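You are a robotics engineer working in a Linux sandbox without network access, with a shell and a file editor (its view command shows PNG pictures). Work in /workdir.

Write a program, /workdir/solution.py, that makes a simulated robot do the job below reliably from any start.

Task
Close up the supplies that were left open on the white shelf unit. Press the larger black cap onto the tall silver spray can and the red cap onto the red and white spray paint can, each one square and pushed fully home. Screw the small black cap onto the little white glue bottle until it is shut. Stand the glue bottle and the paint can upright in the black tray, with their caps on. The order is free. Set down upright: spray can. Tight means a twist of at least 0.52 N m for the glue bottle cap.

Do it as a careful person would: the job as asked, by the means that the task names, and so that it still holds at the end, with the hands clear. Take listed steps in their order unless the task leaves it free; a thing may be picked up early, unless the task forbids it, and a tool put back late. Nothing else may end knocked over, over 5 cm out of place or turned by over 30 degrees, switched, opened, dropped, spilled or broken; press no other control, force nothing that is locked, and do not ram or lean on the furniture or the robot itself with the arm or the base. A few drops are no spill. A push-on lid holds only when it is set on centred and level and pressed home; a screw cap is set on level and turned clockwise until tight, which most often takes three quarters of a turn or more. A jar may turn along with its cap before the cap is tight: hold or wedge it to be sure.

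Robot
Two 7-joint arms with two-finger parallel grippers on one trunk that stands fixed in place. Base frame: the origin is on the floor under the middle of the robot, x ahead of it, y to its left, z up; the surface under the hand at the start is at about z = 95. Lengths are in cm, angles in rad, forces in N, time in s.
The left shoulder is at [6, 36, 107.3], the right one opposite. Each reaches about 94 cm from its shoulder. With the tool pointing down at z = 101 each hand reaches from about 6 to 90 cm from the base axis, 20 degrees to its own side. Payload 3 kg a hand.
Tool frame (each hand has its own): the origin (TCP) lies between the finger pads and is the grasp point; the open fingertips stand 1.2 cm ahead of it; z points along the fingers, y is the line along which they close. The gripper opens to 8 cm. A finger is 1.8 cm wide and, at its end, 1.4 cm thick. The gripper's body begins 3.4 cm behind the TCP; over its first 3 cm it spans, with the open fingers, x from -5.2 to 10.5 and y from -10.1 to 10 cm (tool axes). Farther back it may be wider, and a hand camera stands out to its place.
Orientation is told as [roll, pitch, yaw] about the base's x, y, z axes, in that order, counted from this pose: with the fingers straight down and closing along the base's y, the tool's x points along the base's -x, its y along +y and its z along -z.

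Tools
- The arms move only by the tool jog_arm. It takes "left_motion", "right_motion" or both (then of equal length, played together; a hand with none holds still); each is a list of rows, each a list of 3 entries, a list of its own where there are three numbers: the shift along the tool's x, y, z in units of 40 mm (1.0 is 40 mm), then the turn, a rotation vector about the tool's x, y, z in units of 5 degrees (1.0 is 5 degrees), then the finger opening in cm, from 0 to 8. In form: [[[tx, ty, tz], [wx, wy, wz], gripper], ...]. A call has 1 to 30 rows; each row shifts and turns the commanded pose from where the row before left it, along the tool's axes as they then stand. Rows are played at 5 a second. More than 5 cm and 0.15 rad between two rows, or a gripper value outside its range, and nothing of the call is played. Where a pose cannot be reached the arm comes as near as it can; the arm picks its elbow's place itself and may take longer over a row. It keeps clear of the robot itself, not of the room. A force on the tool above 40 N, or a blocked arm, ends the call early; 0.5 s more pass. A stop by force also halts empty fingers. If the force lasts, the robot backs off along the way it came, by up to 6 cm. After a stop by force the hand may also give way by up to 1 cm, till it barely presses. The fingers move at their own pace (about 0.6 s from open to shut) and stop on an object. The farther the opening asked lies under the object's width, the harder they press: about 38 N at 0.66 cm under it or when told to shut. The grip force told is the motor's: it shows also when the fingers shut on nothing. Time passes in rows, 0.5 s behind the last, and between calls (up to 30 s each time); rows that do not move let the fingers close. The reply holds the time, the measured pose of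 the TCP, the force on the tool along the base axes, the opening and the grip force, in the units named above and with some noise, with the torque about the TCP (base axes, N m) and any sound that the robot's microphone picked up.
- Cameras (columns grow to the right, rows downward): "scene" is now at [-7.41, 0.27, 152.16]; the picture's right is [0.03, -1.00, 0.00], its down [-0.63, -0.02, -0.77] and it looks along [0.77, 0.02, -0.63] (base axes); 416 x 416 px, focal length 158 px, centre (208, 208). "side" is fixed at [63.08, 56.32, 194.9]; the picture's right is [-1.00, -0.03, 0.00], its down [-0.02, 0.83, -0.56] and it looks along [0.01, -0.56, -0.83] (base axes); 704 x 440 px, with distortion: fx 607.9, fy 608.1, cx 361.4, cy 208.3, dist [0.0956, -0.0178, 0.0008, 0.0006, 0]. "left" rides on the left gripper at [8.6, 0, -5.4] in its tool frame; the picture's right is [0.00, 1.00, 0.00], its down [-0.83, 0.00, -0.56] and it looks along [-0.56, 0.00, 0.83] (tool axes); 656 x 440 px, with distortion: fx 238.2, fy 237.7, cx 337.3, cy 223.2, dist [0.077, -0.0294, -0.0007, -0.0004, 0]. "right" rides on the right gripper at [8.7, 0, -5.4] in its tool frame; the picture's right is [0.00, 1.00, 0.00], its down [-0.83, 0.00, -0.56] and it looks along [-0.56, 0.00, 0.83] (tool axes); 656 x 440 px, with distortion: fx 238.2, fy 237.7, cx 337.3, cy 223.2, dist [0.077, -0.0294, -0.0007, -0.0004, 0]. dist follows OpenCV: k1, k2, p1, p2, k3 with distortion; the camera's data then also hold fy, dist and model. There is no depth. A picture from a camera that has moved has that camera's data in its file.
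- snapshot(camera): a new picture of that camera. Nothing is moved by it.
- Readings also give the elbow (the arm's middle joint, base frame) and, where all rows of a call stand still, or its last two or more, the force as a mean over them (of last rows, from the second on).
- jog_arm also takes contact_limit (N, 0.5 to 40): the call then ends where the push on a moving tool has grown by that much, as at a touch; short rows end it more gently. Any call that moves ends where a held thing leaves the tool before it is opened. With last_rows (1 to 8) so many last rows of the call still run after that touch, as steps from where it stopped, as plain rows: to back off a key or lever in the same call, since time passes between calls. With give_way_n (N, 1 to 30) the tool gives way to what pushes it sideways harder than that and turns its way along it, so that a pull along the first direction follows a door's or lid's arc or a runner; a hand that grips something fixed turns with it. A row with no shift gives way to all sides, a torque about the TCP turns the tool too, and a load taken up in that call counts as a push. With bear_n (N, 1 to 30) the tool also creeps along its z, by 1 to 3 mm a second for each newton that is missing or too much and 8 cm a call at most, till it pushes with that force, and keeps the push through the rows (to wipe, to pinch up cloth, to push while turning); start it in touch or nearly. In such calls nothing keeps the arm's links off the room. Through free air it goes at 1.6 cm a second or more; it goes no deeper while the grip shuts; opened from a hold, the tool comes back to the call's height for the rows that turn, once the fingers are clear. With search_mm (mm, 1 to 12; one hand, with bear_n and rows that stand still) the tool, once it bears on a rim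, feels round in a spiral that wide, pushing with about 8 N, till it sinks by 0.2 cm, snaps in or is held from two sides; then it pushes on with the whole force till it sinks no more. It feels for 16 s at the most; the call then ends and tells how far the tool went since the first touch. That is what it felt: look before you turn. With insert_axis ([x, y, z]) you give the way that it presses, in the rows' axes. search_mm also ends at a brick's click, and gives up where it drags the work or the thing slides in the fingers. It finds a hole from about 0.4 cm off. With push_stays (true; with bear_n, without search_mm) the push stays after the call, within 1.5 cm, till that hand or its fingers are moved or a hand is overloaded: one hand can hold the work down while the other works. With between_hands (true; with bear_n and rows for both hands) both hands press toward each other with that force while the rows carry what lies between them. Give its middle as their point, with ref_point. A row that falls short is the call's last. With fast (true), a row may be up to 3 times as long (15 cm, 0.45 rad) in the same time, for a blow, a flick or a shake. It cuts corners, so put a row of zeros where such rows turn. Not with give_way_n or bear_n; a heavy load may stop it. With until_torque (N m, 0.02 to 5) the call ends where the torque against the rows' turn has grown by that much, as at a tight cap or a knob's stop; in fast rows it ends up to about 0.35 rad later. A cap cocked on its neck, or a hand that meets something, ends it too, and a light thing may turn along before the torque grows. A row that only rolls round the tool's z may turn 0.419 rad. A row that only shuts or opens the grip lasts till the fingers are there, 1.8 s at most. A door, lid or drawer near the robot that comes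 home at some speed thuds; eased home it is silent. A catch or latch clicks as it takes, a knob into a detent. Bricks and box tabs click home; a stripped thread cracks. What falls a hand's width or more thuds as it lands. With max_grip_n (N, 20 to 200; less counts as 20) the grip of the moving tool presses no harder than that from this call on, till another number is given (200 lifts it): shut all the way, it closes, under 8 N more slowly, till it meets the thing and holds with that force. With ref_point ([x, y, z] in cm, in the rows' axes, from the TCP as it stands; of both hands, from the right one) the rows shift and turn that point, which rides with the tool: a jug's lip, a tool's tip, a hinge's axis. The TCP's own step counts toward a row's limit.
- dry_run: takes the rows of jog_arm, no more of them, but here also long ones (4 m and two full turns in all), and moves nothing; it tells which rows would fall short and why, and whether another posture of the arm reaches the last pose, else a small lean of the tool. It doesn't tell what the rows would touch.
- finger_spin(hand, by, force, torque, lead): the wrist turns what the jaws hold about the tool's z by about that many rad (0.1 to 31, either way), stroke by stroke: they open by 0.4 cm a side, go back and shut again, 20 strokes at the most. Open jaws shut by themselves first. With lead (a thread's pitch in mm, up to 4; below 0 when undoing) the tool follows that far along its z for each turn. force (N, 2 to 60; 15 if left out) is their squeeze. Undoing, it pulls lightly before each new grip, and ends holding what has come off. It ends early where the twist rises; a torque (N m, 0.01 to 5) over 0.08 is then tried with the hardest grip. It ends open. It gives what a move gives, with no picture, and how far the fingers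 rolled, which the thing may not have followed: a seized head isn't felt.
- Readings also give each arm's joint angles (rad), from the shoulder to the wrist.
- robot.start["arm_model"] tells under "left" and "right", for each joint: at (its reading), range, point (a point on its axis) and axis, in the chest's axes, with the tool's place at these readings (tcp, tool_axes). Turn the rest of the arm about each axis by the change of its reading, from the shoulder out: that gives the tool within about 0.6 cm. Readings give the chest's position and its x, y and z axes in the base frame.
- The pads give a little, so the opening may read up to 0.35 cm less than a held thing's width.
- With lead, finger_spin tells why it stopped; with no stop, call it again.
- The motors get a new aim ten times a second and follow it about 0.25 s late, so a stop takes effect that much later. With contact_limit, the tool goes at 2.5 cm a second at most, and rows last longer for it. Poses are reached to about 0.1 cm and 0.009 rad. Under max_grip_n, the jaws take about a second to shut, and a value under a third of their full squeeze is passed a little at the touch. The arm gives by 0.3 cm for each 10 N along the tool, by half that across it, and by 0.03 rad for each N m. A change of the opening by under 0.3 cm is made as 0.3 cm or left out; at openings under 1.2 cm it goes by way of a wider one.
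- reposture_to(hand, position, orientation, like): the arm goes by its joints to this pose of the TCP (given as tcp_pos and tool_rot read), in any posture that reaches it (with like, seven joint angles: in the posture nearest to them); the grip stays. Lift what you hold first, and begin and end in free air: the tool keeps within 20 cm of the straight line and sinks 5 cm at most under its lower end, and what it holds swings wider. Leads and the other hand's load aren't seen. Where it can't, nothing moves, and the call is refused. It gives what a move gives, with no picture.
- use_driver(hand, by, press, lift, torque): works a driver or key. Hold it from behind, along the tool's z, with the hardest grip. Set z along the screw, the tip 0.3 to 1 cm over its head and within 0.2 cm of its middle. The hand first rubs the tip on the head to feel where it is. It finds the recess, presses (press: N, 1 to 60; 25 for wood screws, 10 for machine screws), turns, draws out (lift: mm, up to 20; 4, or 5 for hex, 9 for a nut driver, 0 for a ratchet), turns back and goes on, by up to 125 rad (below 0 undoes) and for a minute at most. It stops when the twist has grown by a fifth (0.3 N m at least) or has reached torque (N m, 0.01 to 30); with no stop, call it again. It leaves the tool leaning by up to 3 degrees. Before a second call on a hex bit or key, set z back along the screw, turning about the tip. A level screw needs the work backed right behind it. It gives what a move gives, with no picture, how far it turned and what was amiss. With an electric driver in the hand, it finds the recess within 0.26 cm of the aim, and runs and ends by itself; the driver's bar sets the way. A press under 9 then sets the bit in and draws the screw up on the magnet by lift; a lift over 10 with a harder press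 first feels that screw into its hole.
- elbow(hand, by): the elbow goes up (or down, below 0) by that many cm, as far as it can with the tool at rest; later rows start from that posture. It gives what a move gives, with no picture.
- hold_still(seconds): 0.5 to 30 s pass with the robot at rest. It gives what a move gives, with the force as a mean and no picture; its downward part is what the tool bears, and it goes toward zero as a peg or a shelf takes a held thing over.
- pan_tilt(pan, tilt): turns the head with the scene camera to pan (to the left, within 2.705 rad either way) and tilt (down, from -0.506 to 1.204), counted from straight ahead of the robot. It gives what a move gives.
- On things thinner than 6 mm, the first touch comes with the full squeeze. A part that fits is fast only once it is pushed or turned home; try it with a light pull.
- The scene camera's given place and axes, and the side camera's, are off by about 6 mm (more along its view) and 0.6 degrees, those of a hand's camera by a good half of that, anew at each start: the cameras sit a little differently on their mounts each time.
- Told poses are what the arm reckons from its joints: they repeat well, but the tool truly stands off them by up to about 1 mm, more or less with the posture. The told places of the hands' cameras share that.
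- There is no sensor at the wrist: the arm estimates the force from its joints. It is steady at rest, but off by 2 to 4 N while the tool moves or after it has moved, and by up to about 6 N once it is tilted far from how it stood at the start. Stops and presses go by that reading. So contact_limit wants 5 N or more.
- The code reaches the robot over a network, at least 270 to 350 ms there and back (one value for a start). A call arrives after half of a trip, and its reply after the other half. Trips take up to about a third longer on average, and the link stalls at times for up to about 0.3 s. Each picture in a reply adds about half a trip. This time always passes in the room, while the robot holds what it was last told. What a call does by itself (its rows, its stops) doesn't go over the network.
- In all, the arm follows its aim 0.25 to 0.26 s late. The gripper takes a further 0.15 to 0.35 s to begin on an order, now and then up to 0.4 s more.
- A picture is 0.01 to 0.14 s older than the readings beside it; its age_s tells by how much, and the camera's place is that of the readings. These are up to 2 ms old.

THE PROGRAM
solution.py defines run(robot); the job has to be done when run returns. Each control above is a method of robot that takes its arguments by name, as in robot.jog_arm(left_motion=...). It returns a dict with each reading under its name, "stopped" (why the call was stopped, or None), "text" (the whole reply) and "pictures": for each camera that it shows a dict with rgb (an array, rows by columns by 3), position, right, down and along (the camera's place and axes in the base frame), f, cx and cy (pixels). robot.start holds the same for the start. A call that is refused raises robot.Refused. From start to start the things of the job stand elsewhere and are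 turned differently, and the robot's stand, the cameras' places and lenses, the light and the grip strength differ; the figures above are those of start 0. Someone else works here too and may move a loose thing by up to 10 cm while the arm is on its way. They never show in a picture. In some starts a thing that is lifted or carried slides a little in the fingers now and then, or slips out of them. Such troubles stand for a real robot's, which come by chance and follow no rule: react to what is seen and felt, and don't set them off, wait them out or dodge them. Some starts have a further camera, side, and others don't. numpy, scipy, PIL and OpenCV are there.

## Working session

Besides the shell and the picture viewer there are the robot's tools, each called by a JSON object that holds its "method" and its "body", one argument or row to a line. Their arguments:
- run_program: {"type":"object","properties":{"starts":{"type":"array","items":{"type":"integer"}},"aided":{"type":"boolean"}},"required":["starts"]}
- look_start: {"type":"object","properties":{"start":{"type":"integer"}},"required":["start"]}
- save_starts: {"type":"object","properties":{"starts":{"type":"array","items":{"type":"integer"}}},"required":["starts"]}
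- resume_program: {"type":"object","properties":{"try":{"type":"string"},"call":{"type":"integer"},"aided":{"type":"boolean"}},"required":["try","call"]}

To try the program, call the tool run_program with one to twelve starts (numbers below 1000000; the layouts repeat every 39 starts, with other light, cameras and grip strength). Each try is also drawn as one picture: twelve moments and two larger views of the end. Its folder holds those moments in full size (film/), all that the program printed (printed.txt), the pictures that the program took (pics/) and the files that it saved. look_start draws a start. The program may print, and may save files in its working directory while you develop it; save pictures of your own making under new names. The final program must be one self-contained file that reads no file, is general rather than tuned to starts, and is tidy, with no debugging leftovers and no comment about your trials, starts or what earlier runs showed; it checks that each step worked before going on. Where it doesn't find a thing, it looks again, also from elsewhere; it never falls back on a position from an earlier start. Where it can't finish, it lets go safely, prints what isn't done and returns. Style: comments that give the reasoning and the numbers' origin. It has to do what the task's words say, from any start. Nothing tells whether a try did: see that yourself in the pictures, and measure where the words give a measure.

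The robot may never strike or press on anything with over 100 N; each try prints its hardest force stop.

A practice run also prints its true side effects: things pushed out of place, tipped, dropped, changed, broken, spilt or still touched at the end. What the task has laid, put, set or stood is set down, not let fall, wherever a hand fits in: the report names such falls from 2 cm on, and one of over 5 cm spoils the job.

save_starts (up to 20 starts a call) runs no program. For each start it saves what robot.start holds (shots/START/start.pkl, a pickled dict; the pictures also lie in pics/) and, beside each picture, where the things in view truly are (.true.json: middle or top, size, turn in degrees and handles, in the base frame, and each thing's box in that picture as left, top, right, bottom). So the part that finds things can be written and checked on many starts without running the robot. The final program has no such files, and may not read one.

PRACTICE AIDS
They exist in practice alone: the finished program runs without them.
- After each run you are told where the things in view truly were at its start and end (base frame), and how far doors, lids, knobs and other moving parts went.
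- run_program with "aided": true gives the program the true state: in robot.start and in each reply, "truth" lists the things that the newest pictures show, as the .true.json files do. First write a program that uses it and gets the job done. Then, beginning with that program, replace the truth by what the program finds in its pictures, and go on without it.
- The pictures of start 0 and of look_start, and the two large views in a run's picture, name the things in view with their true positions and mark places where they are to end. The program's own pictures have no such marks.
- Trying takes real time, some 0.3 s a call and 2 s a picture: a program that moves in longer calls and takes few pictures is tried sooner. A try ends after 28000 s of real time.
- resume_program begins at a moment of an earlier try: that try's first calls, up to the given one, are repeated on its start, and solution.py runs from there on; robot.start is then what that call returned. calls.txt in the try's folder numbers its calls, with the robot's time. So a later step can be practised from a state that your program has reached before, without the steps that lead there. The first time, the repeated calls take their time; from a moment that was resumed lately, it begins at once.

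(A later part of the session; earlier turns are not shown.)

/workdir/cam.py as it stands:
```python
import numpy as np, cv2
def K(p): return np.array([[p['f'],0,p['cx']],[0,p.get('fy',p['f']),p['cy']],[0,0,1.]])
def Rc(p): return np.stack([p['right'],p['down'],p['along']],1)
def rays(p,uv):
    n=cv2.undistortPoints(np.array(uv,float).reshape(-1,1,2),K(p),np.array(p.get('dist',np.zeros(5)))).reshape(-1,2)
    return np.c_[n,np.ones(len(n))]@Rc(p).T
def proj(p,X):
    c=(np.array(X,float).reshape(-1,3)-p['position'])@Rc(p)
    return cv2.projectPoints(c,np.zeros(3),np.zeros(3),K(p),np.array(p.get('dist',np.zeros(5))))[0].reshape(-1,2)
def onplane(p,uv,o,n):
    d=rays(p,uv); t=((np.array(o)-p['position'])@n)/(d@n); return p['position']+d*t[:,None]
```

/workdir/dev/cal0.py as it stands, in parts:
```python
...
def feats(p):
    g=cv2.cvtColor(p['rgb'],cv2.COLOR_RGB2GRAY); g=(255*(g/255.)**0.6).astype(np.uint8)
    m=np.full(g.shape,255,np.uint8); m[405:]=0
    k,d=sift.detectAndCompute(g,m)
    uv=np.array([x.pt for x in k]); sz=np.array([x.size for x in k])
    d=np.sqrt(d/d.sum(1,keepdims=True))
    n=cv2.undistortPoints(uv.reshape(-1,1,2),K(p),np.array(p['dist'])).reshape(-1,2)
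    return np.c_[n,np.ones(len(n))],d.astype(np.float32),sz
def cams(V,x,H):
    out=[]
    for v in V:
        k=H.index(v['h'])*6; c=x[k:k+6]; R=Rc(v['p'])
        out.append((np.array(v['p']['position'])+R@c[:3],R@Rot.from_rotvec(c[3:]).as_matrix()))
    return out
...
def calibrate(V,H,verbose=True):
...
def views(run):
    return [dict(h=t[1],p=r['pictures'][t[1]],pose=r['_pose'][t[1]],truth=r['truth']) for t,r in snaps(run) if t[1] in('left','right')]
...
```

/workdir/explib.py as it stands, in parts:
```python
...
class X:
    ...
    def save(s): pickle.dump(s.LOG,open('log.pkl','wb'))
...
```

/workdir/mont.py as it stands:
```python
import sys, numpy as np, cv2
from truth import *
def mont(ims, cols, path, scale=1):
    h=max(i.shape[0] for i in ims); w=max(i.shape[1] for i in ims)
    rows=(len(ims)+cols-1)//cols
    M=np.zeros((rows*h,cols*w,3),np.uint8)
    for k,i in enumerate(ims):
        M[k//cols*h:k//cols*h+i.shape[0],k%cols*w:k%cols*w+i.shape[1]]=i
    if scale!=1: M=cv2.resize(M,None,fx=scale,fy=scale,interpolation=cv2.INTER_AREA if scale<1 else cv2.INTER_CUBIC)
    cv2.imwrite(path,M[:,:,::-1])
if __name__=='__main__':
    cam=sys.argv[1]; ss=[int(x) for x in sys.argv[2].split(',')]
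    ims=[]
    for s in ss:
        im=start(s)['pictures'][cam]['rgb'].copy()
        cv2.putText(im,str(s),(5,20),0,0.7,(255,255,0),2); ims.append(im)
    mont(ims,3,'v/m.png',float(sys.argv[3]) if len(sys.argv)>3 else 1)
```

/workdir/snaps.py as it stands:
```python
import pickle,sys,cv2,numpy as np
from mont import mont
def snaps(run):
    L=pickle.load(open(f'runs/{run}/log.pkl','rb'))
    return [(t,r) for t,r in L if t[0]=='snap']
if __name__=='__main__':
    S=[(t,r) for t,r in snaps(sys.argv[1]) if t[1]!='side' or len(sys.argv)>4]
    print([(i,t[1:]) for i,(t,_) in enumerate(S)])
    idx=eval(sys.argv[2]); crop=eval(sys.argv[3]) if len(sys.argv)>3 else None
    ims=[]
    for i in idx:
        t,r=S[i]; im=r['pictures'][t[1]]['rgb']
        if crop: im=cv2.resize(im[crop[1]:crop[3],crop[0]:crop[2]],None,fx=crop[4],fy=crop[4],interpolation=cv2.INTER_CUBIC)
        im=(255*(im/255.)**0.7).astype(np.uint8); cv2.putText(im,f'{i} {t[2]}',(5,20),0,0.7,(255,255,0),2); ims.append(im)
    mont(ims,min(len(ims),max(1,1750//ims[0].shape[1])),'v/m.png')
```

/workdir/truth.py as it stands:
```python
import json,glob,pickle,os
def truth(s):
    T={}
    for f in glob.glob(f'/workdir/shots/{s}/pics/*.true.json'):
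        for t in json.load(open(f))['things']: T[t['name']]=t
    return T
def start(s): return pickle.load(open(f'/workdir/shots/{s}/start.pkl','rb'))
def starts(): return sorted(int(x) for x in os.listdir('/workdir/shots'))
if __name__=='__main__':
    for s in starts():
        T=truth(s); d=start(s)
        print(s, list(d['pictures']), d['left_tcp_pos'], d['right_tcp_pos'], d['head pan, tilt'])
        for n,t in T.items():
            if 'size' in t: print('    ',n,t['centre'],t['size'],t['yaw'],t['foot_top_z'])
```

{"method": "run_program", "body": {
  "starts": [100,101,102,103,104,105,106,107,108,109,110,111],
  "aided": true
}}

```text
start 100: the program ran to its end; ended at 45 s after 20 calls; force stops 0; side effects: none; picture: runs/011_start100/film.png
truly, at the start (base frame, cm): hair spray can middle [61.6, 26.1, 108.1], turned 99.0 degrees; spray can middle [45.9, 4.5, 103.9], turned 37.0 degrees; glue bottle middle [57.3, -25.2, 100.3], turned 80.0 degrees; black tray middle [73.2, -4.2, 98.5], turned 99.0 degrees; hair spray button middle [61.6, 26.1, 122.5], slid to -0.0 (shut 0.0, open 0.4); hair spray cap middle [49.1, 18.8, 97.2], turned -45.0 degrees
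truly, at the end (base frame, cm): hair spray can middle [61.6, 26.1, 108.1], turned 99.0 degrees; spray can middle [45.9, 4.5, 103.9], turned 37.0 degrees; glue bottle middle [57.3, -25.2, 100.3], turned 80.0 degrees; black tray middle [73.2, -4.2, 98.5], turned 99.0 degrees; hanging socket bar middle [52.7, 75.3, 124.5], turned -105.0 degrees; delta printer plug middle [49.9, 76.0, 115.9], turned -105.0 degrees; hair spray button middle [61.6, 26.1, 122.5], slid to -0.0 (shut 0.0, open 0.4)
truly, parts that move: hair spray button slides from 0 (shut) to 4 (open) mm: -0 at the start, -0 to -0 on the way, -0 at the end

start 101: the program ran to its end; ended at 44 s after 20 calls; force stops 0; side effects: none; picture: runs/011_start101/film.png
truly, at the start (base frame, cm): hair spray can middle [58.3, 0.7, 108.1], turned -145.0 degrees; spray can middle [61.4, -16.5, 103.9], turned -4.0 degrees; glue bottle middle [71.6, -37.3, 100.3], turned -93.0 degrees; black tray middle [97.1, -16.8, 98.5], turned 153.0 degrees; hair spray button middle [58.3, 0.7, 122.5], slid to -0.0 (shut 0.0, open 0.4)
truly, at the end (base frame, cm): hair spray can middle [58.3, 0.7, 108.1], turned -145.0 degrees; spray can middle [61.4, -16.5, 103.9], turned -4.0 degrees; glue bottle middle [71.6, -37.3, 100.3], turned -93.0 degrees; black tray middle [97.1, -16.8, 98.5], turned 153.0 degrees; hanging socket bar middle [59.8, 61.2, 124.5], turned -105.0 degrees
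truly, parts that move: hair spray button slides from 0 (shut) to 4 (open) mm: -0 at the start, -0 to -0 on the way, -0 at the end

start 102: the program ran to its end; ended at 45 s after 20 calls; force stops 0; side effects: none; picture: runs/011_start102/film.png
truly, at the start (base frame, cm): hair spray can middle [68.8, 26.7, 108.1], turned -4.0 degrees; spray can middle [57.8, 13.9, 103.9], turned 51.0 degrees; glue bottle middle [47.2, -9.2, 100.3], turned -110.0 degrees; black tray middle [88.1, 7.4, 98.5], turned 20.0 degrees; hair spray button middle [68.8, 26.7, 122.5], slid to -0.0 (shut 0.0, open 0.4); glue bottle cap middle [53.7, -5.7, 95.8], turned -45.0 degrees; lid middle [46.7, 7.1, 97.6], turned -45.0 degrees; hair spray cap middle [61.5, 21.9, 97.2], turned -45.0 degrees
truly, at the end (base frame, cm): hair spray can middle [68.8, 26.7, 108.1], turned -4.0 degrees; spray can middle [57.8, 13.9, 103.9], turned 51.0 degrees; glue bottle middle [47.2, -9.2, 100.3], turned -110.0 degrees; black tray middle [88.1, 7.4, 98.5], turned 20.0 degrees; hanging socket bar middle [52.7, 75.3, 124.5], turned -105.0 degrees; delta printer plug middle [49.9, 76.0, 115.9], turned -105.0 degrees
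truly, parts that move: hair spray button slides from 0 (shut) to 4 (open) mm: -0 at the start, -0 to -0 on the way, -0 at the end

start 103: the program ran to its end; ended at 46 s after 20 calls; force stops 0; side effects: none; picture: runs/011_start103/film.png
truly, at the start (base frame, cm): hair spray can middle [79.6, 30.1, 108.1], turned -45.0 degrees; spray can middle [55.9, 23.1, 103.9], turned -113.0 degrees; glue bottle middle [54.7, -19.0, 100.3], turned -60.0 degrees; black tray middle [87.3, -5.9, 98.5], turned 125.0 degrees; hair spray button middle [79.6, 30.1, 122.5], slid to -0.0 (shut 0.0, open 0.4)
truly, at the end (base frame, cm): hair spray can middle [79.6, 30.1, 108.1], turned -45.0 degrees; spray can middle [55.9, 23.1, 103.9], turned -113.0 degrees; glue bottle middle [54.7, -19.0, 100.3], turned -60.0 degrees; black tray middle [87.3, -5.9, 98.5], turned 125.0 degrees; hanging socket bar middle [52.7, 75.3, 124.5], turned -105.0 degrees; delta printer plug middle [49.9, 76.0, 115.9], turned -105.0 degrees
truly, parts that move: hair spray button slides from 0 (shut) to 4 (open) mm: -0 at the start, -0 to -0 on the way, -0 at the end

start 104: the program ran to its end; ended at 44 s after 20 calls; force stops 0; side effects: none; picture: runs/011_start104/film.png
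truly, at the start (base frame, cm): hair spray can middle [72.6, 2.8, 108.1], turned 43.0 degrees; spray can middle [50.1, -6.6, 103.9], turned -57.0 degrees; glue bottle middle [70.4, -25.0, 100.3], turned 2.0 degrees; black tray middle [97.7, -17.1, 98.5], turned 68.0 degrees; lid middle [48.5, -17.4, 97.6], turned -45.0 degrees
truly, at the end (base frame, cm): hair spray can middle [72.6, 2.8, 108.1], turned 43.0 degrees; spray can middle [50.1, -6.6, 103.9], turned -57.0 degrees; glue bottle middle [70.4, -25.0, 100.3], turned 2.0 degrees; black tray middle [97.7, -17.1, 98.5], turned 68.0 degrees; hanging socket bar middle [59.8, 61.2, 124.5], turned -105.0 degrees; delta printer plug middle [57.0, 61.9, 115.9], turned -105.0 degrees
truly, parts that move: hair spray button slides from 0 (shut) to 4 (open) mm: -0 at the start, -0 to -0 on the way, -0 at the end

start 105: the program ran to its end; ended at 45 s after 20 calls; force stops 0; side effects: none; picture: runs/011_start105/film.png
truly, at the start (base frame, cm): hair spray can middle [67.8, 13.1, 108.1], turned -67.0 degrees; spray can middle [46.2, -7.8, 103.9], turned 135.0 degrees; glue bottle middle [74.0, -29.2, 100.3], turned 78.0 degrees; black tray middle [87.0, -3.1, 98.5], turned -22.0 degrees; hair spray button middle [67.8, 13.1, 122.5], slid to -0.0 (shut 0.0, open 0.4); glue bottle cap middle [43.2, -16.2, 95.8], turned -45.0 degrees; lid middle [36.1, -3.5, 97.6], turned -45.0 degrees; hair spray cap middle [51.0, 11.4, 97.2], turned -45.0 degrees
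truly, at the end (base frame, cm): hair spray can middle [67.8, 13.1, 108.1], turned -67.0 degrees; spray can middle [46.2, -7.8, 103.9], turned 135.0 degrees; glue bottle middle [74.0, -29.2, 100.3], turned 78.0 degrees; black tray middle [87.0, -3.1, 98.5], turned -22.0 degrees; hanging socket bar middle [52.7, 75.3, 124.5], turned -105.0 degrees; delta printer plug middle [49.9, 76.0, 115.9], turned -105.0 degrees
truly, parts that move: hair spray button slides from 0 (shut) to 4 (open) mm: -0 at the start, -0 to -0 on the way, -0 at the end

start 106: the program ran to its end; ended at 48 s after 20 calls; force stops 0; side effects: none; picture: runs/011_start106/film.png
truly, at the start (base frame, cm): hair spray can middle [69.7, 12.8, 108.1], turned -24.0 degrees; spray can middle [58.1, -8.0, 103.9], turned -127.0 degrees; glue bottle middle [81.0, -30.6, 100.3], turned -79.0 degrees; black tray middle [94.8, -8.6, 98.5], turned 79.0 degrees; hair spray button middle [69.7, 12.8, 122.5], slid to -0.0 (shut 0.0, open 0.4); glue bottle cap middle [52.4, -19.9, 95.8], turned -45.0 degrees; hair spray cap middle [60.2, 7.7, 97.2], turned -45.0 degrees; lid middle [45.3, -7.1, 97.6], turned -45.0 degrees
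truly, at the end (base frame, cm): hair spray can middle [69.7, 12.8, 108.1], turned -24.0 degrees; spray can middle [58.1, -8.0, 103.9], turned -127.0 degrees; glue bottle middle [81.0, -30.6, 100.3], turned -79.0 degrees; black tray middle [94.8, -8.6, 98.5], turned 79.0 degrees; hanging socket bar middle [56.3, 71.8, 124.5], turned -105.0 degrees; delta printer plug middle [53.5, 72.5, 115.9], turned -105.0 degrees
truly, parts that move: hair spray button slides from 0 (shut) to 4 (open) mm: -0 at the start, -0 to -0 on the way, -0 at the end

start 107: the program ran to its end; ended at 45 s after 20 calls; force stops 0; side effects: none; picture: runs/011_start107/film.png
truly, at the start (base frame, cm): hair spray can middle [62.0, -32.6, 108.1], turned -129.0 degrees; spray can middle [35.7, -28.9, 103.9], turned 163.0 degrees; glue bottle middle [36.5, -62.4, 100.3], turned -167.0 degrees; black tray middle [63.4, -60.3, 98.5], turned -72.0 degrees; hair spray button middle [62.0, -32.6, 122.5], slid to -0.0 (shut 0.0, open 0.4); lid middle [27.0, -36.3, 97.6], turned -90.0 degrees; glue bottle cap middle [23.0, -50.3, 95.8], turned -90.0 degrees; hair spray cap middle [48.0, -36.3, 97.2], turned -90.0 degrees
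truly, at the end (base frame, cm): hair spray can middle [62.0, -32.6, 108.1], turned -129.0 degrees; spray can middle [35.7, -28.9, 103.9], turned 163.0 degrees; glue bottle middle [36.5, -62.4, 100.3], turned -167.0 degrees; black tray middle [63.4, -60.3, 98.5], turned -72.0 degrees; hair spray button middle [62.0, -32.6, 122.5], slid to -0.0 (shut 0.0, open 0.4); lid middle [27.0, -36.3, 97.6], turned -90.0 degrees; glue bottle cap middle [23.0, -50.3, 95.8], turned -90.0 degrees
truly, parts that move: hair spray button slides from 0 (shut) to 4 (open) mm: -0 at the start, -0 to -0 on the way, -0 at the end

start 108: the program ran to its end; ended at 46 s after 20 calls; force stops 0; side effects: none; picture: runs/011_start108/film.png
truly, at the start (base frame, cm): hair spray can middle [67.0, 16.4, 108.1], turned 43.0 degrees; spray can middle [53.3, -0.4, 103.9], turned -31.0 degrees; glue bottle middle [49.4, -20.5, 100.3], turned 34.0 degrees; black tray middle [89.4, 1.2, 98.5], turned 162.0 degrees; hair spray button middle [67.0, 16.4, 122.5], slid to -0.0 (shut 0.0, open 0.4); hair spray cap middle [50.4, 17.5, 97.2], turned -45.0 degrees; glue bottle cap middle [42.6, -10.1, 95.8], turned -45.0 degrees
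truly, at the end (base frame, cm): hair spray can middle [67.0, 16.4, 108.1], turned 43.0 degrees; spray can middle [53.3, -0.4, 103.9], turned -31.0 degrees; glue bottle middle [49.4, -20.5, 100.3], turned 34.0 degrees; black tray middle [89.4, 1.2, 98.5], turned 162.0 degrees
truly, parts that move: hair spray button slides from 0 (shut) to 4 (open) mm: -0 at the start, -0 to -0 on the way, -0 at the end

start 109: the program ran to its end; ended at 45 s after 20 calls; force stops 0; side effects: none; picture: runs/011_start109/film.png
truly, at the start (base frame, cm): hair spray can middle [61.2, 26.5, 108.1], turned 127.0 degrees; spray can middle [52.8, -17.1, 103.9], turned -121.0 degrees; glue bottle middle [66.8, -27.2, 100.3], turned -129.0 degrees; black tray middle [80.8, -16.1, 98.5], turned -145.0 degrees; hair spray button middle [61.2, 26.5, 122.5], slid to -0.0 (shut 0.0, open 0.4); hair spray cap middle [50.6, 11.0, 97.2], turned -45.0 degrees
truly, at the end (base frame, cm): hair spray can middle [61.2, 26.5, 108.1], turned 127.0 degrees; spray can middle [52.8, -17.1, 103.9], turned -121.0 degrees; glue bottle middle [66.8, -27.2, 100.3], turned -129.0 degrees; black tray middle [80.8, -16.1, 98.5], turned -145.0 degrees; hanging socket bar middle [52.7, 75.3, 124.5], turned -105.0 degrees; delta printer plug middle [49.9, 76.0, 115.9], turned -105.0 degrees; hair spray button middle [61.2, 26.5, 122.5], slid to -0.0 (shut 0.0, open 0.4)
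truly, parts that move: hair spray button slides from 0 (shut) to 4 (open) mm: -0 at the start, -0 to -0 on the way, -0 at the end

start 110: the program ran to its end; ended at 48 s after 20 calls; force stops 0; side effects: none; picture: runs/011_start110/film.png
truly, at the start (base frame, cm): hair spray can middle [65.1, 24.8, 108.1], turned 127.0 degrees; spray can middle [60.9, 9.8, 103.9], turned 150.0 degrees; glue bottle middle [65.7, -29.8, 100.3], turned 129.0 degrees; black tray middle [79.6, -12.3, 98.5], turned 142.0 degrees; hair spray button middle [65.1, 24.8, 122.5], slid to -0.0 (shut 0.0, open 0.4); hair spray cap middle [50.6, 17.3, 97.2], turned -45.0 degrees
truly, at the end (base frame, cm): hair spray can middle [65.1, 24.8, 108.1], turned 127.0 degrees; spray can middle [60.9, 9.8, 103.9], turned 150.0 degrees; glue bottle middle [65.7, -29.8, 100.3], turned 129.0 degrees; black tray middle [79.6, -12.3, 98.5], turned 142.0 degrees; hanging socket bar middle [52.7, 75.3, 124.5], turned -105.0 degrees; delta printer plug middle [49.9, 76.0, 115.9], turned -105.0 degrees; hair spray button middle [65.1, 24.8, 122.5], slid to -0.0 (shut 0.0, open 0.4)
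truly, parts that move: hair spray button slides from 0 (shut) to 4 (open) mm: -0 at the start, -0 to -0 on the way, -0 at the end

start 111: the program ran to its end; ended at 48 s after 20 calls; force stops 0; side effects: none; picture: runs/011_start111/film.png
truly, at the start (base frame, cm): hair spray can middle [68.2, 19.8, 108.1], turned 95.0 degrees; spray can middle [63.3, 3.1, 103.9], turned 103.0 degrees; glue bottle middle [67.0, -34.6, 100.3], turned 13.0 degrees; black tray middle [81.0, -16.9, 98.5], turned -115.0 degrees; hair spray button middle [68.2, 19.8, 122.5], slid to -0.0 (shut 0.0, open 0.4); hair spray cap middle [56.6, 11.3, 97.2], turned -45.0 degrees
truly, at the end (base frame, cm): hair spray can middle [68.2, 19.8, 108.1], turned 95.0 degrees; spray can middle [63.3, 3.1, 103.9], turned 103.0 degrees; glue bottle middle [67.0, -34.6, 100.3], turned 13.0 degrees; black tray middle [81.0, -16.9, 98.5], turned -115.0 degrees; hanging socket bar middle [52.7, 75.3, 124.5], turned -105.0 degrees
truly, parts that move: hair spray button slides from 0 (shut) to 4 (open) mm: -0 at the start, -0 to -0 on the way, -0 at the end
```

```bash
cd /workdir && python3 - <<'E'
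from snaps import *
from cam import *
from explib import rpy_of
S=snaps('004_start0')
for i,(t,r) in enumerate(S):
    p=r['pictures'][t[1]]; print(i,t[1:],np.round(p['position'],1),np.round(p['along'],2))
E
python3 snaps.py 004_start0 "range(min(9,len(S)))" "(0,0,656,440,0.88)" >/dev/null
```

```text
0 ('right', 'glue') [ 46.9   3.2 117.3] [ 0.56 -0.   -0.83]
1 ('right', 'glue') [ 50.   -3.4 117.3] [ 0.36  0.43 -0.83]
2 ('right', 'glue') [ 57.1  -7.5 115.3] [-0.1   0.55 -0.83]
3 ('right', 'paint') [ 67.2 -14.2 123.6] [ 0.35  0.6  -0.72]
4 ('right', 'paint') [ 62.4  -6.  123.6] [ 0.7  -0.   -0.71]
5 ('right', 'paint') [ 57.1 -15.2 118.2] [ 0.78  0.45 -0.43]
6 ('right', 'paint') [ 59.7 -15.8 110.4] [ 0.79  0.55 -0.27]
7 ('right', 'paint flip') [ 75.8  -4.2 127.5] [ 0.09  0.04 -0.99]
8 ('left', 'hair') [ 58.3  21.1 129.2] [ 0.83 -0.22 -0.51]
9 ('side', '') [ 63.1  56.3 194.9] [ 0.01 -0.56 -0.83]
10 ('left', 'hair') [ 62.8  20.1 129.1] [ 0.83 -0.22 -0.51]
11 ('left', 'hair') [ 54.2  22.6 123.4] [ 0.9  -0.24 -0.36]
12 ('left', 'hair flip') [ 75.1  16.6 138.6] [ 0.1  -0.03 -0.99]
13 ('side', '') [ 63.1  56.3 194.9] [ 0.01 -0.56 -0.83]
14 ('left', 'hcap') [ 51.7  26.2 113.3] [ 0.54 -0.15 -0.83]
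15 ('left', 'rcap') [ 39.2  14.2 115.4] [ 0.54 -0.15 -0.83]
```

View /workdir/v/m.png

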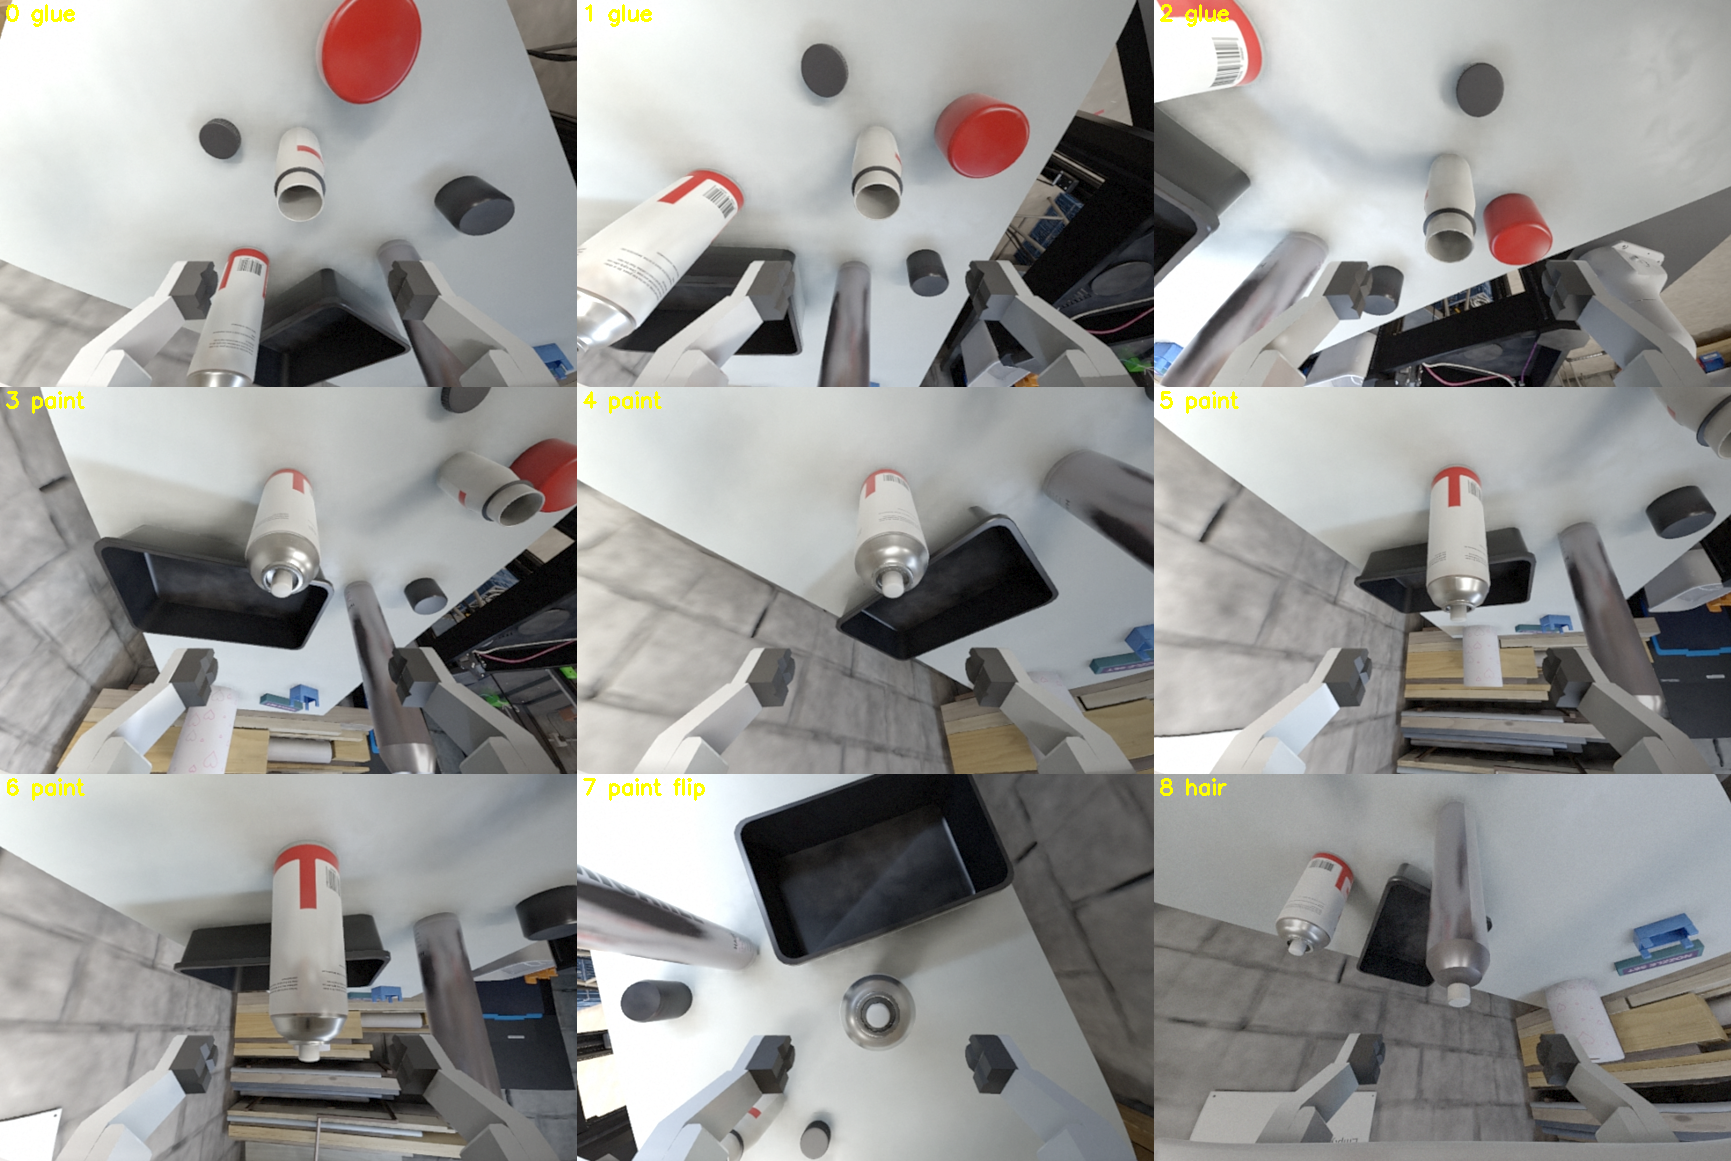

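```bash
cd /workdir && cat > dev/prof.py <<'E'
from cal0 import *
from mont import mont
H=['left','right']
V=views('010_start0')+views('004_start0'); x=calibrate(V,H); np.save('dev/cal_start0.npy',x)
V=views('004_start0')+views('010_start0')[2:]; C=cams(V,x,H)
T={}
for v in V:
    for t in v['truth']: T[t['name']]=t
def pj(p,c,X):
    k=(X-c[0])@c[1]; n=k[...,:2]/np.maximum(k[...,2:],1e-2); r2=(n*n).sum(-1,keepdims=True); d=p['dist']
    m=n*(1+d[0]*r2+d[1]*r2*r2)+np.stack([2*d[2]*n[...,0]*n[...,1]+d[3]*(r2[...,0]+2*n[...,0]**2),d[2]*(r2[...,0]+2*n[...,1]**2)+2*d[3]*n[...,0]*n[...,1]],-1)
    return (m*[p['f'],p['fy']]+[p['cx'],p['cy']]).astype(np.float32)
ims=[]
for name,z0,z1,idx in (('glue bottle',-.5,11.5,(0,1,2)),('spray can',7,19,(3,4,5,6,7)),('hair spray can',17,29,(8,9,10,11)),('lid',-.5,11.5,(0,1,2,13)),('hair spray cap',-.5,11.5,(0,1,7,12)),('glue bottle cap',-.5,11.5,(0,1,2,7))):
    c0=np.array(T[name]['centre'][:2]); r=np.arange(0,3.8,1/70); z=np.arange(z1,z0,-1/70); A=0
    for i in idx:
        v=V[i]; g=np.log(cv2.GaussianBlur(v['p']['rgb'].astype(np.float32),(0,0),0.6)+15)
        gx=cv2.Sobel(g,-1,1,0)/8; gy=cv2.Sobel(g,-1,0,1)/8
        d=C[i][0][:2]-c0; a0=np.arctan2(d[1],d[0])
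        for a in a0+np.radians(np.arange(-105,106,7.5)):
            f=lambda a:np.stack(np.broadcast_arrays(c0[0]+r*np.cos(a),c0[1]+r*np.sin(a),95+z[:,None]),-1)
            u=pj(v['p'],C[i],f(a)); t=pj(v['p'],C[i],f(a+.05))-u; t/=np.linalg.norm(t,axis=-1,keepdims=True)+1e-9
            e=np.linalg.norm(cv2.remap(gx,u,None,1)*t[...,1:]-cv2.remap(gy,u,None,1)*t[...,:1],axis=-1)
            A=A+e/(e+0.12)
    A=A/A.max(); im=cv2.applyColorMap((A**2*255).astype(np.uint8),cv2.COLORMAP_VIRIDIS)[...,::-1].copy()
    for k in range(4): cv2.line(im,(k*70,0),(k*70,2000),(120,120,120))
    for k in range(int(z0)+1,int(z1)+1): y=int((z1-k)*70); cv2.line(im,(0,y),(400,y),(120,120,120)); cv2.putText(im,str(k),(2,y-2),0,.5,(255,255,255))
    ims.append(np.pad(im,((0,0),(0,20),(0,0))))
    from scipy.ndimage import maximum_filter
    print(name,c0,[(round(r[j],2),round(z[i],2),round(A[i,j],2)) for i,j in np.argwhere((maximum_filter(A,25)==A)&(A>0.62))].__repr__().replace('np.float64','').replace('np.float32','').replace('(','').replace(')),',';').replace(')',''))
mont(ims,6,'v/m.png')
E
python3 dev/prof.py
```

```text
n 4355 med 0.92 was 2.4 x [-4.0, -0.8, -7.2, 7.2, -0.5, -0.6, -1.0, 3.1, 3.8, 1.9, -7.5, 6.5] sd [0.2, 0.3, 0.3, 0.3, 0.2, 0.3, 0.2, 0.2, 0.3, 0.3, 0.2, 0.3]
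glue bottle [55.6  3.2] [1.46, 10.7, 0.95; 0.01, 9.16, 0.63; 1.84, 8.89, 1.0; 0.01, 8.33, 0.7; 0.76, 7.29, 0.69; 0.94, 6.9, 0.65; 0.51, 6.84, 0.68; 0.77, 6.69, 0.65; 0.24, 6.46, 0.69; 0.06, 5.97, 0.64; 0.03, 5.19, 0.62]
spray can [74.4 -4.8] [0.66, 18.76, 0.69; 1.06, 18.39, 0.74; 0.64, 18.37, 0.81; 0.13, 18.36, 0.91; 1.47, 18.36, 0.74; 2.09, 18.27, 0.7; 2.5, 18.16, 0.71; 0.66, 17.87, 0.81; 0.96, 17.71, 0.86; 1.51, 17.64, 0.74; 2.5, 17.57, 0.72; 2.14, 17.56, 0.71; 1.47, 17.01, 0.77; 2.19, 16.93, 0.66; 0.94, 16.7, 0.87; 1.34, 16.63, 0.9; 2.21, 16.56, 0.69; 2.63, 16.54, 0.7; 0.91, 16.39, 1.0; 1.36, 16.36, 0.93; 2.34, 16.17, 0.69; 2.69, 16.17, 0.7; 1.21, 15.99, 0.84; 2.66, 15.73, 0.75; 0.56, 15.67, 0.8; 1.27, 15.46, 0.7; 0.53, 15.16, 0.66; 0.93, 14.64, 0.65; 1.24, 14.64, 0.63; 0.01, 14.57, 0.73; 0.43, 14.57, 0.81; 3.2, 14.43, 0.89; 0.99, 14.26, 0.7; 0.44, 14.21, 0.79]
hair spray can [72.5 17.5] [0.84, 26.79, 1.0; 0.16, 26.3, 0.74; 0.83, 26.3, 0.69; 1.94, 25.94, 0.71; 0.79, 25.19, 0.63; 0.71, 24.7, 0.63; 2.81, 23.97, 0.68]
lid [47.5  7.9] [0.1, 8.63, 0.76; 3.17, 4.76, 1.0; 3.1, 2.66, 0.75; 3.06, 2.29, 0.75; 3.07, -0.29, 0.94]
hair spray cap [62.4 22.8] [2.54, 4.33, 0.76; 2.8, 3.53, 0.62; 2.81, 3.21, 0.63; 2.81, 2.81, 0.63; 2.7, -0.19, 1.0]
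glue bottle cap [54.6 -4.8] [1.89, 1.86, 0.93; 1.94, 0.54, 1.0]
```

View /workdir/v/m.png

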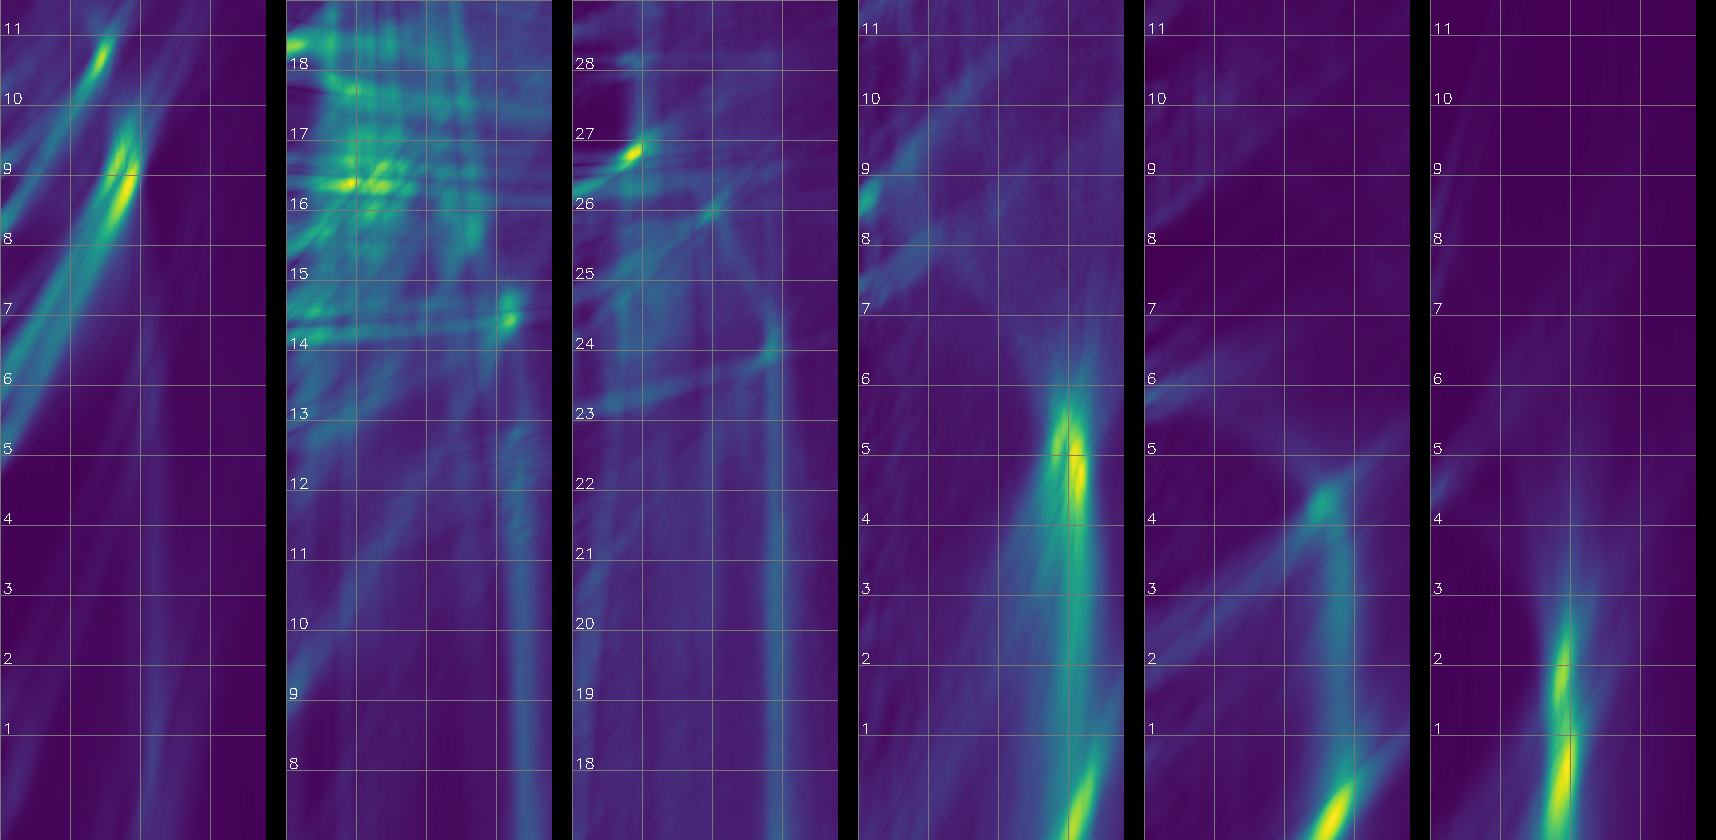

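```bash
cd /workdir && cat > dev/prof2.py <<'E'
from cal0 import *
from mont import mont
H=['left','right']; x=np.load('dev/cal_start0.npy')
V=views('004_start0'); C=cams(V,x,H)
T={}
for v in V:
    for t in v['truth']: T[t['name']]=t
exec(open('dev/prof.py').read().split('def pj')[1].split('ims=[]')[0].join(['def pj','']))
ims=[]
for name,z0,i in (('spray can',10,6),('spray can',10,5),('hair spray can',20,10),('hair spray can',20,9),('glue bottle',3.5,0),('glue bottle',3.5,6),('hair spray cap',-2,6),('lid',-2,1)):
    c0=np.array(T[name]['centre'][:2]); d=C[i][0][:2]-c0; d/=np.linalg.norm(d); e=np.array([-d[1],d[0]])
    r=np.arange(-4.2,4.2,1/50); z=np.arange(z0+9.5,z0,-1/50)
    X=np.stack(np.broadcast_arrays(c0[0]+r*e[0],c0[1]+r*e[1],95+z[:,None]),-1)
    im=cv2.remap(V[i]['p']['rgb'],pj(V[i]['p'],C[i],X),None,cv2.INTER_CUBIC); im=(255*(im/255.)**.7).astype(np.uint8)
    for k in range(-4,5):
        for j in range(int(z0)+1,int(z0)+10): cv2.circle(im,(int((k+4.2)*50),int((z0+9.5-j)*50)),1,(0,255,0),-1); cv2.putText(im,str(j),(2,int((z0+9.5-j)*50)),0,.4,(255,255,0))
    ims.append(im); print(name,C[i][0][2]-95,np.linalg.norm(C[i][0][:2]-c0))
mont(ims,4,'v/m.png')
E
python3 dev/prof2.py
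```

```text
spray can 15.623814313203056 17.906378609129536
spray can 23.303650303360584 19.718901562900314
hair spray can 28.552722958044498 19.660211718216814
hair spray can 34.40027285835265 10.716382204089927
glue bottle 22.129895191920028 8.234206716248632
glue bottle 15.623814313203056 19.370917031271155
hair spray cap 15.623814313203056 38.49752414964857
lid 22.160510593578493 11.414886182217792
```

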